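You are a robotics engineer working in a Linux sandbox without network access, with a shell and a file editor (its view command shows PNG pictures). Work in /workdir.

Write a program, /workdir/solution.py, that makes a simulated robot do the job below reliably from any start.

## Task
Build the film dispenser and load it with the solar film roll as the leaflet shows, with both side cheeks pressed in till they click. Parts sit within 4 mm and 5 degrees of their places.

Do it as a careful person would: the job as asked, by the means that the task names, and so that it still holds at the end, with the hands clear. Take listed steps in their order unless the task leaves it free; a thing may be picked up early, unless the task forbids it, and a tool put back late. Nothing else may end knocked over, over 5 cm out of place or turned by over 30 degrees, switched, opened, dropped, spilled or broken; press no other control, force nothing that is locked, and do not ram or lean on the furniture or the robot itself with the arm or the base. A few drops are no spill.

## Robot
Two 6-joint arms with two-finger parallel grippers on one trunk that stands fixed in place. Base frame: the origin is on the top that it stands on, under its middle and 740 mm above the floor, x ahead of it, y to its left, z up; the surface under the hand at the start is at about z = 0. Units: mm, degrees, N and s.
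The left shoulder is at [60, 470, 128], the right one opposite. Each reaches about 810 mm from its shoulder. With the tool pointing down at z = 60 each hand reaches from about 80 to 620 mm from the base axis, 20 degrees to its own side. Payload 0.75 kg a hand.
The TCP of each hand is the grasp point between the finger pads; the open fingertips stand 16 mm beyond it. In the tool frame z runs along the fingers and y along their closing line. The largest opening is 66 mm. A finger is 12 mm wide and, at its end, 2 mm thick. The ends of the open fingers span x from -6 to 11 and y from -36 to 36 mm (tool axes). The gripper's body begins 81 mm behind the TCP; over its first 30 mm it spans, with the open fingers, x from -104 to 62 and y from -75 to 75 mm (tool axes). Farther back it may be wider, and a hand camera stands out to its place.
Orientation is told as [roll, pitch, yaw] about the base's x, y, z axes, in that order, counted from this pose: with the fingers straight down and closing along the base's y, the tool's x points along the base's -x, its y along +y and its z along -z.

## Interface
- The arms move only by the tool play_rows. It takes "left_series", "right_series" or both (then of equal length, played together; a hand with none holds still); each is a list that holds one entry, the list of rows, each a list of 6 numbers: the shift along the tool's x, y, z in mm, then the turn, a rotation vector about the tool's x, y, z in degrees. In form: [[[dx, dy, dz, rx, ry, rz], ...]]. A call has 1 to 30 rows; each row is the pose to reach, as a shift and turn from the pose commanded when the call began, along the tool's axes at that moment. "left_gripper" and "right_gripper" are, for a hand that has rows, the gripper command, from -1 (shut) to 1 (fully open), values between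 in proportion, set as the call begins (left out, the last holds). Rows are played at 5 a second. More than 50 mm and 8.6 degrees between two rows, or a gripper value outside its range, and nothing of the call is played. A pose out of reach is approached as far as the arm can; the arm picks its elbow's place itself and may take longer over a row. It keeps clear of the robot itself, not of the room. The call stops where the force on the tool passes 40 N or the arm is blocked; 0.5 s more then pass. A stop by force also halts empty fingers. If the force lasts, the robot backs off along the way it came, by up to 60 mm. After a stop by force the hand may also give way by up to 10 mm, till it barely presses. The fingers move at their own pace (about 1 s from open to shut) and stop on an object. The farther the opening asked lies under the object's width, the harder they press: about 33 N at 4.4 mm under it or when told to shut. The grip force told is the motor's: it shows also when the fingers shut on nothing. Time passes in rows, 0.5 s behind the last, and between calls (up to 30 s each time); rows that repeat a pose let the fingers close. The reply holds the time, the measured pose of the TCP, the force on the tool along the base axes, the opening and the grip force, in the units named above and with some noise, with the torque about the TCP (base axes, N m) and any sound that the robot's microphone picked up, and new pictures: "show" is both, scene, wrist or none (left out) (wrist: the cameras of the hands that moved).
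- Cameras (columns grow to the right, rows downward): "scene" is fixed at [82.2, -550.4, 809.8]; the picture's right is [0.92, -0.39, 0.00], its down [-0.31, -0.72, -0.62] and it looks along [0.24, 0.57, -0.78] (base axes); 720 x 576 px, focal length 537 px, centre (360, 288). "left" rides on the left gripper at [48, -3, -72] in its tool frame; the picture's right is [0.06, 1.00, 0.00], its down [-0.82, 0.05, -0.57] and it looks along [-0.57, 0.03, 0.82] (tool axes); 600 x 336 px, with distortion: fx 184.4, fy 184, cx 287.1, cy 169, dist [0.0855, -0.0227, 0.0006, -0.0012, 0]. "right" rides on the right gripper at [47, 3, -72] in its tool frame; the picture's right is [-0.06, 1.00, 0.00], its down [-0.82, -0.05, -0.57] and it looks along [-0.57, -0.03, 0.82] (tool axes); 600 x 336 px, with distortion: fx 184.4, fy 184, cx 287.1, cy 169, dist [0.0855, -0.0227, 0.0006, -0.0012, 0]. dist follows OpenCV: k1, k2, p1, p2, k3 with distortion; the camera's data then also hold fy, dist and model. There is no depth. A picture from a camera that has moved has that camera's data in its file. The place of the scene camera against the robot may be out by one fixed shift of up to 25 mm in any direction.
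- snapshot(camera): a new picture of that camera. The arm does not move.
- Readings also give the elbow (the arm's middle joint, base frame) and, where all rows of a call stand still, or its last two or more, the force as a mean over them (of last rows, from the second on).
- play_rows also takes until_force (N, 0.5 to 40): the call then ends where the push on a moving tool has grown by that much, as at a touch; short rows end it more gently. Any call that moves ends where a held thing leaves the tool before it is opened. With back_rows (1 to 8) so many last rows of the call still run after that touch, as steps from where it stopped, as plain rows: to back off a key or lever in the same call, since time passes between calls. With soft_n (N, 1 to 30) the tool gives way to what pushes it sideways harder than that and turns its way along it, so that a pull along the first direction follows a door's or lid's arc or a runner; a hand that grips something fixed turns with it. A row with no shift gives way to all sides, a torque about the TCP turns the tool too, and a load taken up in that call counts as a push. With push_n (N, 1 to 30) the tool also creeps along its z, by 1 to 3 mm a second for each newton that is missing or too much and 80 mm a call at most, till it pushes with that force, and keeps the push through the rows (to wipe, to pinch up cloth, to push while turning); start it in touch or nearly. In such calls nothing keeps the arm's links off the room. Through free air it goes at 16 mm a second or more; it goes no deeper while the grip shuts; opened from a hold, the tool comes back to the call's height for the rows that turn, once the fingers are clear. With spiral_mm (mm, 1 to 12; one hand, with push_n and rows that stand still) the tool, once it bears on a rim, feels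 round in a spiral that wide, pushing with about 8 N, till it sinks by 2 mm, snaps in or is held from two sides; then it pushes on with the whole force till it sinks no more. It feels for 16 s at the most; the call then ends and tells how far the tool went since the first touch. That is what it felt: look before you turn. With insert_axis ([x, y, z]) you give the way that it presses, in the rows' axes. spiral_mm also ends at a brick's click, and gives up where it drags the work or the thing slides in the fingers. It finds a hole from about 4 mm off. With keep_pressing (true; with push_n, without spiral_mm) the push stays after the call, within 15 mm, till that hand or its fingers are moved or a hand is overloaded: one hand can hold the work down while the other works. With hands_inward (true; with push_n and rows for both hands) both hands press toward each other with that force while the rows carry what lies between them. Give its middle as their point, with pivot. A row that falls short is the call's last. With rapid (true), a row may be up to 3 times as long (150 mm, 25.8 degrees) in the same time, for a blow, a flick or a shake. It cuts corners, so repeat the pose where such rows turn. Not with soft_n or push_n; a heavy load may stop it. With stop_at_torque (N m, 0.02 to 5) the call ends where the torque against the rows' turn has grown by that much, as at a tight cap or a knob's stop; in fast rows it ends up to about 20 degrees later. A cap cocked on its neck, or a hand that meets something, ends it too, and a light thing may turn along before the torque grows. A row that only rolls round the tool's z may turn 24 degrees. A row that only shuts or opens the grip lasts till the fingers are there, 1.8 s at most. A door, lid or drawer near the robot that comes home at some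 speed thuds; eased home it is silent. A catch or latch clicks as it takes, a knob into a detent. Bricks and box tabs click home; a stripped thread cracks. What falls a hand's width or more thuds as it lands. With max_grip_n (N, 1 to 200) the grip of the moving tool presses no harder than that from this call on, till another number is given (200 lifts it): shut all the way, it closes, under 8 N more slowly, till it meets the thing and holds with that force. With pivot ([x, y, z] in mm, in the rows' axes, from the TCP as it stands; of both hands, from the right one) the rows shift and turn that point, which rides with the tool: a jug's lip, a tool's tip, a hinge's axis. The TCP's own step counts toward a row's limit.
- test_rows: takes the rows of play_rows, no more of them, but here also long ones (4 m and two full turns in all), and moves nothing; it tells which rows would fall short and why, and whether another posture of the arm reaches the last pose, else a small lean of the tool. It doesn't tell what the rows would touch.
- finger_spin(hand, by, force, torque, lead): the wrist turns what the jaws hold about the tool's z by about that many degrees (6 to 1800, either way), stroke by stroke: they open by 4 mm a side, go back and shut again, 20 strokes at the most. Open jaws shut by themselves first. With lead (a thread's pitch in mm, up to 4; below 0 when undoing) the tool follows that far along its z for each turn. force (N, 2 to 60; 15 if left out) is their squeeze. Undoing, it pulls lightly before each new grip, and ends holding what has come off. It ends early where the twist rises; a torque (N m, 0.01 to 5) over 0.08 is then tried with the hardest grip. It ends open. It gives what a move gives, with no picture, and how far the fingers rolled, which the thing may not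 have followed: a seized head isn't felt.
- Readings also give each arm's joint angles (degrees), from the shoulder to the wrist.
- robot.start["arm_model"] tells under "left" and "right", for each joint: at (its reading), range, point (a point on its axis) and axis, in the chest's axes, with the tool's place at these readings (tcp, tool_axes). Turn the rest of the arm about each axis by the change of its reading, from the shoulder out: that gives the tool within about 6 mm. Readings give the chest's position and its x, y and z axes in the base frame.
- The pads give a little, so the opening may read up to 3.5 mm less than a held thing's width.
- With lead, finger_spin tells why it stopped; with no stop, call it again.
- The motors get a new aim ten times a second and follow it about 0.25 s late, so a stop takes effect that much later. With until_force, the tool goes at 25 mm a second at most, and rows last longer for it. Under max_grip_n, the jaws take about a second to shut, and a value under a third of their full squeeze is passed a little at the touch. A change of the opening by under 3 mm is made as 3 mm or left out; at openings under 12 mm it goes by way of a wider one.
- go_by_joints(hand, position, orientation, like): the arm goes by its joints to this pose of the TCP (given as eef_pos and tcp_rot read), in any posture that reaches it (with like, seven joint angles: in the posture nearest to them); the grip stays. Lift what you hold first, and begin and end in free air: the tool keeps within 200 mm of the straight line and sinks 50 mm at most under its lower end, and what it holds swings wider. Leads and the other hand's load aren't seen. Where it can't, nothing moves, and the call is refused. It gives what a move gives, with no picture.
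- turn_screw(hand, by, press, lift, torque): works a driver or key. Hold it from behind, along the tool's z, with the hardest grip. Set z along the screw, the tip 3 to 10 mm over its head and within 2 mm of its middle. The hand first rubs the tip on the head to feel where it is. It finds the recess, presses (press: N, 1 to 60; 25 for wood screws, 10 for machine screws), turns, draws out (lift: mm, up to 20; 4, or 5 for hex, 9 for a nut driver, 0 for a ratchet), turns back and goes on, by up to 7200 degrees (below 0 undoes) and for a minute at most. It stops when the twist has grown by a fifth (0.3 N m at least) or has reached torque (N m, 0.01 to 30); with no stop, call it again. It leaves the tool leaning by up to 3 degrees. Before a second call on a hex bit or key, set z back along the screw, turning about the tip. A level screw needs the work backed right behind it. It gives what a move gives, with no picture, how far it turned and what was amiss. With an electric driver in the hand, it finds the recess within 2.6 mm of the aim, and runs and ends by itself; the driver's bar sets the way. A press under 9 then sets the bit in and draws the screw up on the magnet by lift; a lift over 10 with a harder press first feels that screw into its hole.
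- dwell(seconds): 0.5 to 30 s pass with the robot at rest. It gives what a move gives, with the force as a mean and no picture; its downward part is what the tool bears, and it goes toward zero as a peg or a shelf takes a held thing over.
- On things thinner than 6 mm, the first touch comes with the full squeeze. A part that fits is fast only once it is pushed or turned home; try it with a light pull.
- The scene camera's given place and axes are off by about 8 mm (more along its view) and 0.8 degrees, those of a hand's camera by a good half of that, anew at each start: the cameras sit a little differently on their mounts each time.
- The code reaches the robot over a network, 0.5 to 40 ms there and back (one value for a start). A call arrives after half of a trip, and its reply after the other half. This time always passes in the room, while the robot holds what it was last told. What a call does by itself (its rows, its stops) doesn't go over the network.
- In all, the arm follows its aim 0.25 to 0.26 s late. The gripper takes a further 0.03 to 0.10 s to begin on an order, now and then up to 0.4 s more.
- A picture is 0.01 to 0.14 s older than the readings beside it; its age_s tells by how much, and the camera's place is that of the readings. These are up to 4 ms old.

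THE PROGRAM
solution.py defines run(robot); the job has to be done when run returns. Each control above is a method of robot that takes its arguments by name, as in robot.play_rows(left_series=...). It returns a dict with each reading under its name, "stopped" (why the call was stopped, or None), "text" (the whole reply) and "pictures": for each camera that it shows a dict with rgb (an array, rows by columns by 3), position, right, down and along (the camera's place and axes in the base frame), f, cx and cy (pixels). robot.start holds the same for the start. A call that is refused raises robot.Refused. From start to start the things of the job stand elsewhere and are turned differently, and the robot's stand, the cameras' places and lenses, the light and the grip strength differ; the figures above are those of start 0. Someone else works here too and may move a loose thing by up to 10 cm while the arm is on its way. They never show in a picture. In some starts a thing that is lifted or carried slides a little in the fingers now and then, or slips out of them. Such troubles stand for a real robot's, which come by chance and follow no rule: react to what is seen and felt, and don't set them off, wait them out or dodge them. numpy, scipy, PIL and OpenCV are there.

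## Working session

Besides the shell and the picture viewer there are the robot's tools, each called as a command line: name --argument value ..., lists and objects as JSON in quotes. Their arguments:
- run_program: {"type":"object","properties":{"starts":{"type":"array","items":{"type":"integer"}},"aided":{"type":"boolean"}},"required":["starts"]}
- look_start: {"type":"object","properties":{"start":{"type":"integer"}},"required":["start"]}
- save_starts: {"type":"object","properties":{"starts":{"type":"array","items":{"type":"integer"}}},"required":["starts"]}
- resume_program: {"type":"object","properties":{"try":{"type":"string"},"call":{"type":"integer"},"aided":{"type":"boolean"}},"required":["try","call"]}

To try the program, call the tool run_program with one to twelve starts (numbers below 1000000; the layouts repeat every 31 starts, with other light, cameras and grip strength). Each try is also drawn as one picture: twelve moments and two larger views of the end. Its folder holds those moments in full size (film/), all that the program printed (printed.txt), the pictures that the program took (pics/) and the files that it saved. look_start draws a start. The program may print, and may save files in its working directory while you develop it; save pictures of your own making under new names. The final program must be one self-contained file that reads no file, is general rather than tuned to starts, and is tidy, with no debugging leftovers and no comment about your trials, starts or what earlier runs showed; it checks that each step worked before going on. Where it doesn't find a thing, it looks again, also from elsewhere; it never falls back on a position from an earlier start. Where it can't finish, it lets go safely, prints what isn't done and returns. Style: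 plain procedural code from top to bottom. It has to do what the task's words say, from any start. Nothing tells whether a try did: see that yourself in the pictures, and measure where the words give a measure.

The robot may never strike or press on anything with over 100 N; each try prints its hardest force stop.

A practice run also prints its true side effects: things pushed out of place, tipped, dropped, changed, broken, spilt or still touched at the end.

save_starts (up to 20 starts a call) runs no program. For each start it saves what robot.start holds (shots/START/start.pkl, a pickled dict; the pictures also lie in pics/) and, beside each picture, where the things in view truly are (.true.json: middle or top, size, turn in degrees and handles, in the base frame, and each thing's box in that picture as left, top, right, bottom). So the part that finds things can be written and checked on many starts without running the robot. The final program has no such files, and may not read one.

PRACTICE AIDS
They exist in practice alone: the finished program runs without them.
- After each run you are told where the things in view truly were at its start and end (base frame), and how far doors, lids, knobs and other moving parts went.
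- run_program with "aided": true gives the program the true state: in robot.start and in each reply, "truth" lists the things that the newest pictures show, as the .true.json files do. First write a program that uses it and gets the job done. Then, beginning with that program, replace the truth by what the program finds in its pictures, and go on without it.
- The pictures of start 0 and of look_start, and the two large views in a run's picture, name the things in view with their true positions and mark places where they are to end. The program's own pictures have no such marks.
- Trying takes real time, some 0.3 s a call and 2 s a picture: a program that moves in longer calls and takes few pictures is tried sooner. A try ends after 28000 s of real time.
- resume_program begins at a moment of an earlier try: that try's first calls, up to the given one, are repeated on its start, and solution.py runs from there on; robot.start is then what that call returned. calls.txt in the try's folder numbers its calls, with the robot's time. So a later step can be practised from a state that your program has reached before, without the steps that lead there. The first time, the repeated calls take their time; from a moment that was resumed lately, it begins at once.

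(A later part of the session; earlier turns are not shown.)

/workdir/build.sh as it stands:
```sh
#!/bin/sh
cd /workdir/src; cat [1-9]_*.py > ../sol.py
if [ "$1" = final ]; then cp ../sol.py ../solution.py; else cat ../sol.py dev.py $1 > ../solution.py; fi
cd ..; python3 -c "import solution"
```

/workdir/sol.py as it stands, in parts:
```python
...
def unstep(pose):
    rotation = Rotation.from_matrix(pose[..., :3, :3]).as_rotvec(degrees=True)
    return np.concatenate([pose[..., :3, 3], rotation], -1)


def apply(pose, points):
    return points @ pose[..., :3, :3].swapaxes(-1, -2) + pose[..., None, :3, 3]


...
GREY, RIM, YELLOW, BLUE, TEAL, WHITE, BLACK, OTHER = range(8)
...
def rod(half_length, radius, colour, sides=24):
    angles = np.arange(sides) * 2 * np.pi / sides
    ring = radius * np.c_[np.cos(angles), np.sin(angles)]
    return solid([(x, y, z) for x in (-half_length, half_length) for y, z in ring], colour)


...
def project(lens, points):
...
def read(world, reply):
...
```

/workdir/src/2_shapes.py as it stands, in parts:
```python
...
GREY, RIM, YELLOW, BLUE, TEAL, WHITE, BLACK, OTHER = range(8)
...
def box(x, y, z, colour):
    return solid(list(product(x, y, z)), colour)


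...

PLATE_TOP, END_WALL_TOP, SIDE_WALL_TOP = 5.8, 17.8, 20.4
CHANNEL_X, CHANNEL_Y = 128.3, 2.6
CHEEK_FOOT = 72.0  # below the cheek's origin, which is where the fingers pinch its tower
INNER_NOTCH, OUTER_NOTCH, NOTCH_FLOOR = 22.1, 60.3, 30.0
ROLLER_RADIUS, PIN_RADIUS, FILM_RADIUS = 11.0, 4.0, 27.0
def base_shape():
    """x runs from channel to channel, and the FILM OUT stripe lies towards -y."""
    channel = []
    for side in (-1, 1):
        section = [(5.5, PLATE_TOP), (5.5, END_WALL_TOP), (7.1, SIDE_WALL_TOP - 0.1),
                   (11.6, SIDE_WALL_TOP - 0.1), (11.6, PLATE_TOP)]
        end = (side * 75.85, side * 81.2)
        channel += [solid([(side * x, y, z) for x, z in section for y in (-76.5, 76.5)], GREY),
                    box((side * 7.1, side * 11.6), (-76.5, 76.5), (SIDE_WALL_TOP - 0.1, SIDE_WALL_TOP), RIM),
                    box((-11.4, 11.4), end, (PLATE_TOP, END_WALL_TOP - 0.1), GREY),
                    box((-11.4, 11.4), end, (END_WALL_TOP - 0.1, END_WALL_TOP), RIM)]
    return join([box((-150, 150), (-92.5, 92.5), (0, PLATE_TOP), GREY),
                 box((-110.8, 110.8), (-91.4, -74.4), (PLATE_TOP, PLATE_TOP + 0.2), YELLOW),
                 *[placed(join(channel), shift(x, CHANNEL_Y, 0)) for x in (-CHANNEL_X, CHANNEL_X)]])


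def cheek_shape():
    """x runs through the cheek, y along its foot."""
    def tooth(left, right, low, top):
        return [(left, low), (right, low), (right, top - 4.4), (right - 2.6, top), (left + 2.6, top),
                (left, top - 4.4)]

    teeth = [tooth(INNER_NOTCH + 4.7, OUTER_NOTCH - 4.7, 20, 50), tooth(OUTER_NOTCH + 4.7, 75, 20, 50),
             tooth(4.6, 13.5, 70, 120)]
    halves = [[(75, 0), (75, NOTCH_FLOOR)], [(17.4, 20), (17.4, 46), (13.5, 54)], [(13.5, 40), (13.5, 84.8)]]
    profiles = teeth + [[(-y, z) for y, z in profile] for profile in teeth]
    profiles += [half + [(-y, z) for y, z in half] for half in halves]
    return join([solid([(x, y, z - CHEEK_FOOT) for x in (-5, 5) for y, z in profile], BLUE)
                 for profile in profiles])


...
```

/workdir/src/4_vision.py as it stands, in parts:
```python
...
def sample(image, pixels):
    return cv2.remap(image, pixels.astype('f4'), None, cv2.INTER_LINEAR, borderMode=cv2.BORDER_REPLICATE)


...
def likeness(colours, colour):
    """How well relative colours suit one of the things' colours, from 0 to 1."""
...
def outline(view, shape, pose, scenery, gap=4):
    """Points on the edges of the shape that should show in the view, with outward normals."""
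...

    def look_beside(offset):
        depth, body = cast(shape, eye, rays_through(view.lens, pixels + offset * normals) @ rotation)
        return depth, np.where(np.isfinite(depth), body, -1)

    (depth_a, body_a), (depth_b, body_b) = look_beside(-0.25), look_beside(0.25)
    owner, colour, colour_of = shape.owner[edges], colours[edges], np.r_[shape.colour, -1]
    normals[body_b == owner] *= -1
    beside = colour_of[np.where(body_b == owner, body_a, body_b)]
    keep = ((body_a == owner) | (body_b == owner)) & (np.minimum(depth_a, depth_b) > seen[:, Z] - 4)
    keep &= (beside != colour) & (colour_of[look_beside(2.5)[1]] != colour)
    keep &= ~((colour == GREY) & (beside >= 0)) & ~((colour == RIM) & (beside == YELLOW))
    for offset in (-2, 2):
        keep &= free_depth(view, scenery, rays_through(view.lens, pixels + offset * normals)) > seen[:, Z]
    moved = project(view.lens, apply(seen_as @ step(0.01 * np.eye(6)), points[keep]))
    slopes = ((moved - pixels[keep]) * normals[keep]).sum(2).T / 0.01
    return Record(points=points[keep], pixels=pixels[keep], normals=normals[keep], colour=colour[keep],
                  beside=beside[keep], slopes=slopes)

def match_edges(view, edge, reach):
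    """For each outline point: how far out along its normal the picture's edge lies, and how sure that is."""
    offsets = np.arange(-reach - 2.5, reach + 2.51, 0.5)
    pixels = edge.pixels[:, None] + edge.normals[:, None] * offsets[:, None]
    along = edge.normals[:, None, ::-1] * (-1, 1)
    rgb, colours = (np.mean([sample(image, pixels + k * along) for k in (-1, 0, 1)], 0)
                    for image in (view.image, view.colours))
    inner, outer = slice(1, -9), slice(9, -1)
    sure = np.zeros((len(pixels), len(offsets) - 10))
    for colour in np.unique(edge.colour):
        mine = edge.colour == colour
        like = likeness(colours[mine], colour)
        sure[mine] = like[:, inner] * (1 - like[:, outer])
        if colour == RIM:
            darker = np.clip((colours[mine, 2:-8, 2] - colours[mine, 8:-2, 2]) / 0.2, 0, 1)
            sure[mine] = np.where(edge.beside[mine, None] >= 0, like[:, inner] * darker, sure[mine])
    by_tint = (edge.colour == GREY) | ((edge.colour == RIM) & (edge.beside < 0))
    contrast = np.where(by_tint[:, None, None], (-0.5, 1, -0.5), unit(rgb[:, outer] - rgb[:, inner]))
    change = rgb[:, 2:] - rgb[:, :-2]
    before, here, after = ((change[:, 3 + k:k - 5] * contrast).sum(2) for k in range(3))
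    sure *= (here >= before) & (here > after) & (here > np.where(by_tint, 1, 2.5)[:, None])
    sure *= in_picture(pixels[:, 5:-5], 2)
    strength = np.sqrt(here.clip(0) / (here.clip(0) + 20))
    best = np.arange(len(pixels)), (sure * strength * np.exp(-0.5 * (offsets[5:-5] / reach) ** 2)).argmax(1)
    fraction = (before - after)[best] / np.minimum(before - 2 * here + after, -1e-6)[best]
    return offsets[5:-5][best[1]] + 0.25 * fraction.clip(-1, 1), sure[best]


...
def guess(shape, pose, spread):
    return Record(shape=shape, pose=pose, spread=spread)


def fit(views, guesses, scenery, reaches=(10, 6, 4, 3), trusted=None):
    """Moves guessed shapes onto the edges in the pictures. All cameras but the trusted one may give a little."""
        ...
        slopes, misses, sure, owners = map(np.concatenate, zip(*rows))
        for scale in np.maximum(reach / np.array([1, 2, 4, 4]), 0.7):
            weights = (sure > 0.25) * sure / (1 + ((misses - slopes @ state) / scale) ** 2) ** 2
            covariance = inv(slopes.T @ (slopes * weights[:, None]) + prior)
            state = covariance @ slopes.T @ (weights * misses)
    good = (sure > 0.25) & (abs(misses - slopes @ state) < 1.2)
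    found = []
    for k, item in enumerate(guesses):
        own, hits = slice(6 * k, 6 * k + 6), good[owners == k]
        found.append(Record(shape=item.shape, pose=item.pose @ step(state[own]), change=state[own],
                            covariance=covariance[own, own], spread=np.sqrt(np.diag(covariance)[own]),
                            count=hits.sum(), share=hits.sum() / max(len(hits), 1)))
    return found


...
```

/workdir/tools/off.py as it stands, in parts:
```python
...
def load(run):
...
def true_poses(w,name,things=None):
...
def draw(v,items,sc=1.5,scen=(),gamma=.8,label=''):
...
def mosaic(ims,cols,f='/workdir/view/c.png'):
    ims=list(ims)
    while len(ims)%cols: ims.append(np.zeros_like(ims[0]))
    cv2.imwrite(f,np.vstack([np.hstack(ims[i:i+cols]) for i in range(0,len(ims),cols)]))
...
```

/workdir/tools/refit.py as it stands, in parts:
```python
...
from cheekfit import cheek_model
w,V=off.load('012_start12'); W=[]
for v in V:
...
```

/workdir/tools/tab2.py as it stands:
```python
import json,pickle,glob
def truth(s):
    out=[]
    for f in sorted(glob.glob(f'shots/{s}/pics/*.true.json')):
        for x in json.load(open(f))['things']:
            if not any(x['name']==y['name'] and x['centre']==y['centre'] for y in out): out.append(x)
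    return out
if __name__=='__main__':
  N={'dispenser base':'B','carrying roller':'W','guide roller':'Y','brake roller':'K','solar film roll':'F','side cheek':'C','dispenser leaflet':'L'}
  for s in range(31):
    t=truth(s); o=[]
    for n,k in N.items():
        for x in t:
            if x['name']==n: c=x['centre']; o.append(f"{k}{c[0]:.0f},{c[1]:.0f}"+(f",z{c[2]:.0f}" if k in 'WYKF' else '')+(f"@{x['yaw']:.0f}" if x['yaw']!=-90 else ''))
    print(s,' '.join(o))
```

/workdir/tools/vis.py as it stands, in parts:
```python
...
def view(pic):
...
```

View /workdir/view/c.png

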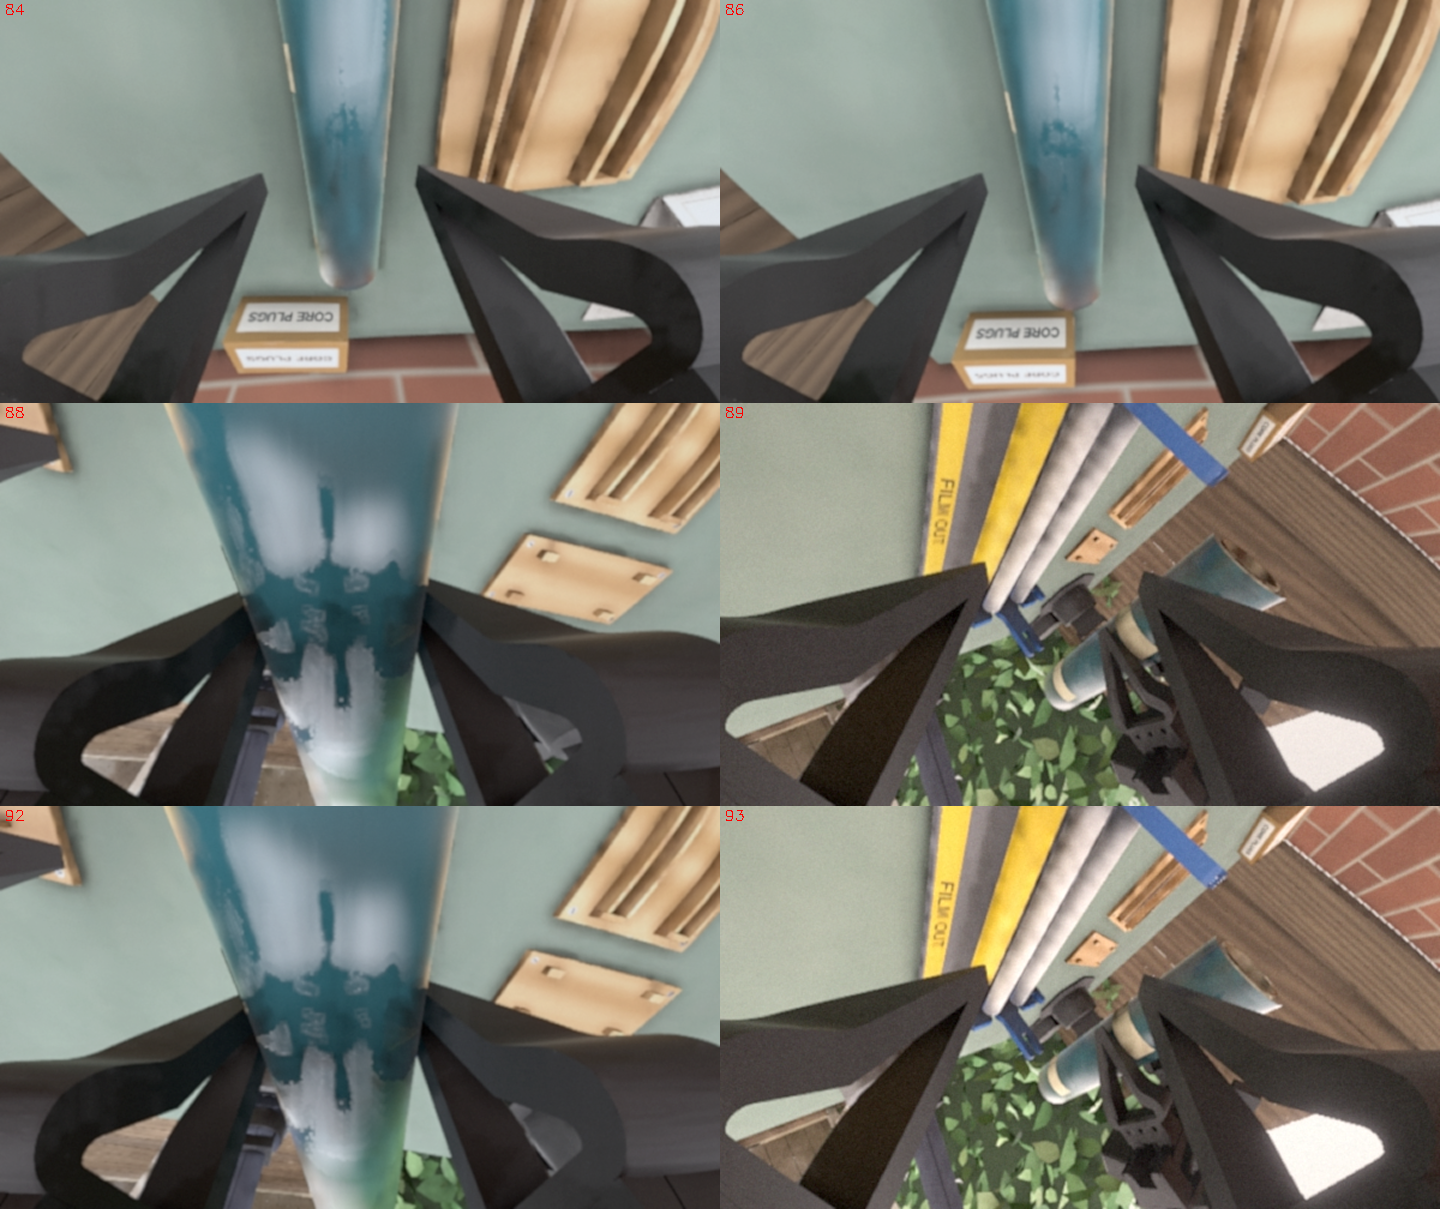

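```bash
cd /workdir; python3 - <<'E'
import re
p='src/2_shapes.py'; s=open(p).read()
s=s.replace("PLATE_TOP, END_WALL_TOP, SIDE_WALL_TOP = 5.8, 17.8, 20.4","PLATE_BOTTOM, PLATE_TOP, END_WALL_TOP, SIDE_WALL_TOP = 3.0, 8.8, 20.8, 23.2")
s=s.replace("INNER_NOTCH, OUTER_NOTCH, NOTCH_FLOOR = 22.1, 60.3, 30.0","INNER_NOTCH, OUTER_NOTCH, NOTCH_FLOOR = 22.0, 60.0, 30.0")
s=s.replace("box((-150, 150), (-92.5, 92.5), (0, PLATE_TOP), GREY)","box((-150, 150), (-92.5, 92.5), (PLATE_BOTTOM, PLATE_TOP), GREY)")
a=s.index("    teeth = [tooth(INNER"); b=s.index("    profiles = teeth +")
s=s[:a]+"""    teeth = [tooth(INNER_NOTCH + 4.5, OUTER_NOTCH - 4.5, 20, 50.2), tooth(OUTER_NOTCH + 4.5, 75, 20, 50.2),
             tooth(4.8, 13.5, 70, 120)]
    halves = [[(75, 0), (75, NOTCH_FLOOR)], [(17.5, 20), (17.5, 43), (13.5, 52.5)], [(13.5, 40), (13.5, 85.4)]]
"""+s[b:]
s=s.replace("top - 4.4","top - 4.2")
open(p,'w').write(s)
E
./build.sh; cat > tools/film.py <<'E'
from off import *
w,V=load('012_start12')
up=lambda v:v
F=true_poses(w,'film')[0]
ims=[]
for i in map(int,sys.argv[1:]):
    v=V[i]; px=project(v.lens,apply(inv(v.camera),F[None,:3,3]))[0]
    x,y=np.clip(px,(100,70),(500,266)).astype(int)
    im=cv2.resize((255*(v.rgb[y-70:y+70,x-100:x+100,::-1]/255.)**.8).astype('uint8'),None,fx=2.4,fy=2.4,interpolation=cv2.INTER_CUBIC); cv2.putText(im,str(i),(4,14),0,.5,(0,0,255)); ims.append(im)
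mosaic(ims,3)
E
python3 tools/film.py 5 6 7 8 9 22
```

```text
(no output)
```

View /workdir/view/c.png

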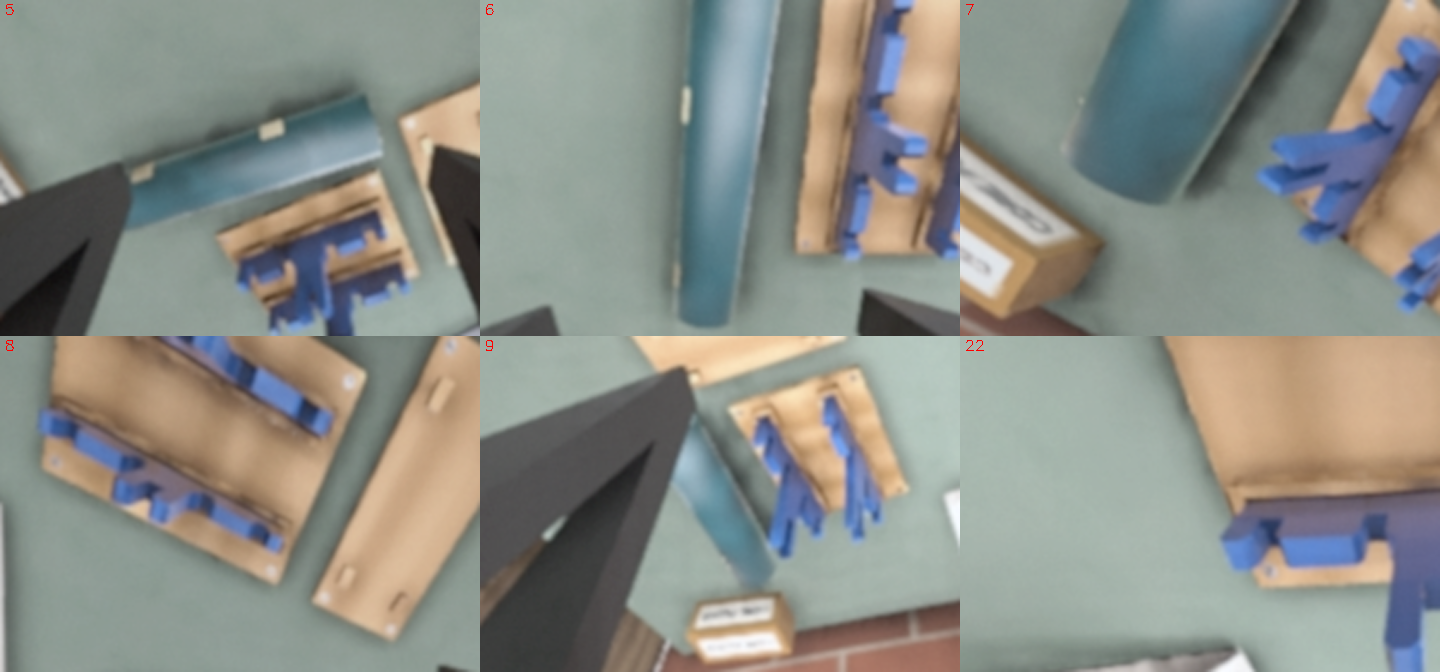

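```bash
cd /workdir; python3 - <<'E'
p='src/4_vision.py'; s=open(p).read()
s=s.replace("""    offsets = np.arange(-reach - 2.5, reach + 2.51, 0.5)
    pixels = edge.pixels[:, None] + edge.normals[:, None] * offsets[:, None]
""","""    offsets = np.arange(-reach - 2.5, reach + 2.51, 0.5)
    pixels = edge.pixels[:, None] + edge.normals[:, None] * offsets[:, None]
""")
s=s.replace("""        if colour == RIM:
            darker""","""        if colour == TEAL:  # the film mirrors its surroundings along its outline
            deeper = [sample(view.colours, pixels[mine, inner] - depth * edge.normals[mine, None]) for depth in (0, 3, 6)]
            inside = np.max([weight * likeness(layer, TEAL) for weight, layer in zip((1, 0.8, 0.6), deeper)], axis=0)
            sure[mine] = inside * (1 - like[:, outer])
        if colour == RIM:
            darker""")
s=s.replace("""        own, hits = slice(6 * k, 6 * k + 6), good[owners == k]
""","""        own, hits = slice(6 * k, 6 * k + 6), good[owners == k]
        telling = slopes[owners == k][:, own][:, :3] ** 2
""")
s=s.replace("""count=hits.sum(), share=hits.sum() / max(len(hits), 1)))""","""count=hits.sum(), share=hits.sum() / max(len(hits), 1),
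                            support=hits @ telling / (telling.sum(0) + 1e-6)))""")
open(p,'w').write(s)
E
./build.sh; cat > tools/film.py <<'E'
from off import *
w,V=load('012_start12')
F=true_poses(w,'film')[0]
ims=[]
for R in (27,25.5,24):
  S=rod(119,R,TEAL,32)
  f,=fit([V[i] for i in (5,6,7,9,84,85,86)],[guess(S,F,(8,8,4,.01,1,2))],[],(8,5,3,3))
  print(R,unstep(f.pose),f.count,f.share,f.support,f.spread)
  for i in (5,6,7,84,86):
    v=V[i]; e=outline(v,S,f.pose,[]); r,q=match_edges(v,e,4); end=abs(e.points[:,0])>118.9; ok=q>.25
    print('  ',i,'side',np.percentile(r[ok&~end],(20,50,80)),ok[~end].mean().round(2),'end',np.median(r[ok&end]) if (ok&end).any() else None,ok[end].sum(),end.sum())
    if R==25.5 and i in(5,6,84,86): ims.append(draw(v,[(S,f.pose)],1.2))
mosaic(ims,2)
E
python3 tools/film.py
```

```text
27 [ 425.82 -448.6    23.81    0.01    0.11   -5.93] 367 0.8340909090909091 [0.46 0.95 0.59] [1.01 0.59 0.82 0.01 0.36 0.13]Traceback (most recent call last):
  File "/workdir/tools/film.py", line 11, in <module>
    print('  ',i,'side',np.percentile(r[ok&~end],(20,50,80)),ok[~end].mean().round(2),'end',np.median(r[ok&end]) if (ok&end).any() else None,ok[end].sum(),end.sum())
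                        ~~~~~~~~~~~~~^^^^^^^^^^^^^^^^^^^^^^^
    return _quantile_unchecked(
        a, q, axis, out, overwrite_input, method, keepdims, weights)
    return _ureduce(a,
                    func=_quantile_ureduce_func,
    ...<5 lines>...
                    overwrite_input=overwrite_input,
                    method=method)
    r = func(a, **kwargs)
    result = _quantile(arr,
                       quantiles=q,
    ...<2 lines>...
                       out=out,
                       weights=wgt)
    slices_having_nans = np.isnan(arr[-1, ...])
                                  ~~~^^^^^^^^^
IndexError: index -1 is out of bounds for axis 0 with size 0
```

View /workdir/view/c.png

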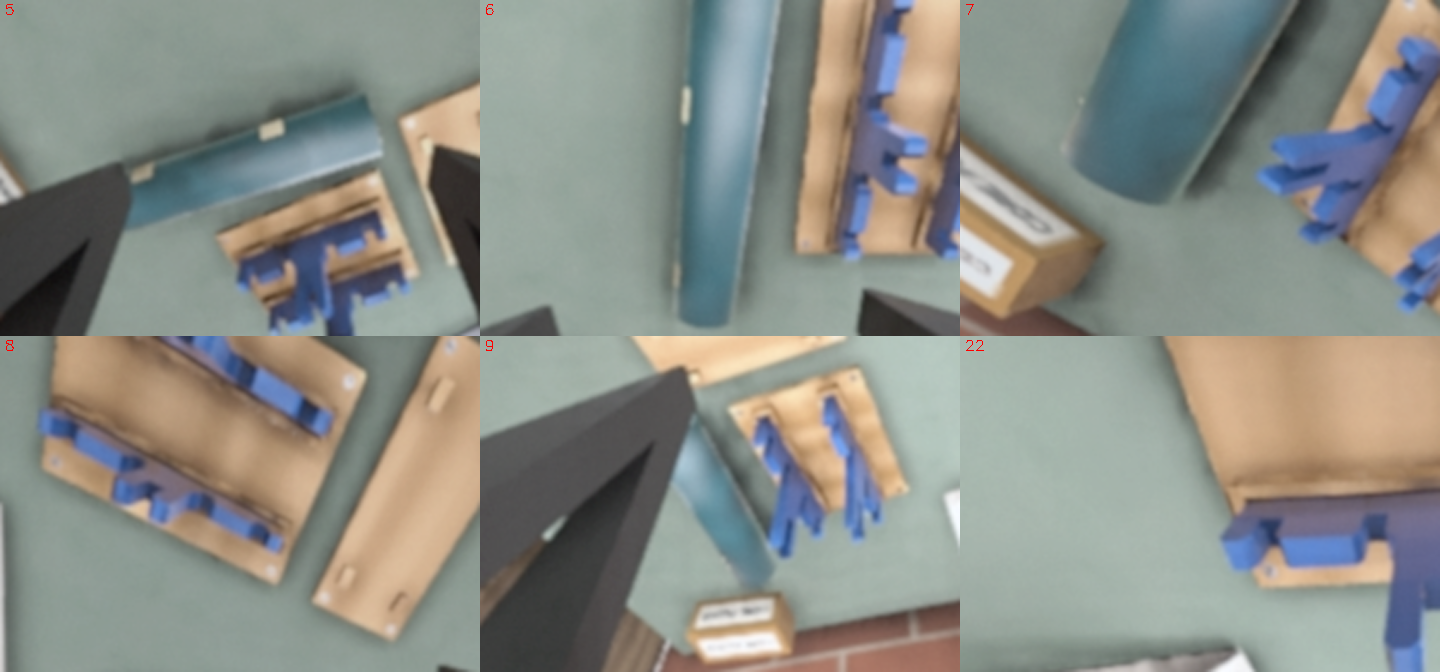

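```bash
cd /workdir; python3 - <<'E'
p='src/4_vision.py'; s=open(p).read()
old=s[s.index("    beside = colour_of[np.where(body_b == owner"):s.index("    keep &= (beside != colour)")]
s=s.replace(old,"""    beside = colour_of[np.where(body_b == owner, body_a, body_b)]
    keep = ((body_a == owner) | (body_b == owner)) & (np.where(body_b == owner, depth_a, depth_b) > seen[:, Z] - 4)
""")
open(p,'w').write(s)
E
./build.sh; python3 tools/film.py
```

```text
27 [ 425.79 -448.37   24.41    0.02    0.3    -5.87] 536 0.8072289156626506 [0.5  0.91 0.61] [0.96 0.49 0.76 0.01 0.31 0.12]
   5 side [-1.53  0.53  0.78] 1.0 end 0.49150047205264386 16 16
   6 side [-0.83 -0.41 -0.18] 1.0 end -0.24390020174946261 16 16
   7 side [-0.88 -0.26  1.02] 1.0 end 0.39943807816797455 14 15
   84 side [-0.78 -0.55 -0.41] 0.92 end 1.2571301159466943 3 14
   86 side [-0.58 -0.41 -0.22] 0.86 end None 0 14
25.5 [ 424.35 -447.91   30.      0.04    0.72   -5.83] 532 0.7952167414050823 [0.57 0.9  0.61] [0.94 0.49 0.75 0.01 0.3  0.12]
   5 side [-1.72 -0.11  0.19] 1.0 end -0.4986615383464319 16 16
   6 side [-0.13  0.21  0.43] 1.0 end -0.30129566257755813 16 16
   7 side [-1.38 -0.32  0.06] 1.0 end 0.24691037161834736 15 15
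   84 side [-0.35 -0.09  0.4 ] 0.89 end -1.047846789589438 3 14
   86 side [-0.13  0.09  0.28] 0.85 end None 0 14
24 [ 424.77 -448.82   32.33    0.1     1.91   -6.21] 514 0.7626112759643917 [0.6  0.88 0.59] [0.95 0.5  0.75 0.01 0.3  0.12]
   5 side [-0.76  0.21  1.12] 1.0 end -0.026086323553186644 16 16
   6 side [-0.15  1.05  1.43] 0.98 end -0.10492786960196442 16 16
   7 side [-0.36  0.69  2.56] 0.95 end 0.8215983521055955 15 15
   84 side [-1.03 -0.48  0.64] 0.93 end 0.032160062807958884 3 14
   86 side [-0.77 -0.21  0.44] 0.87 end None 0 14
```

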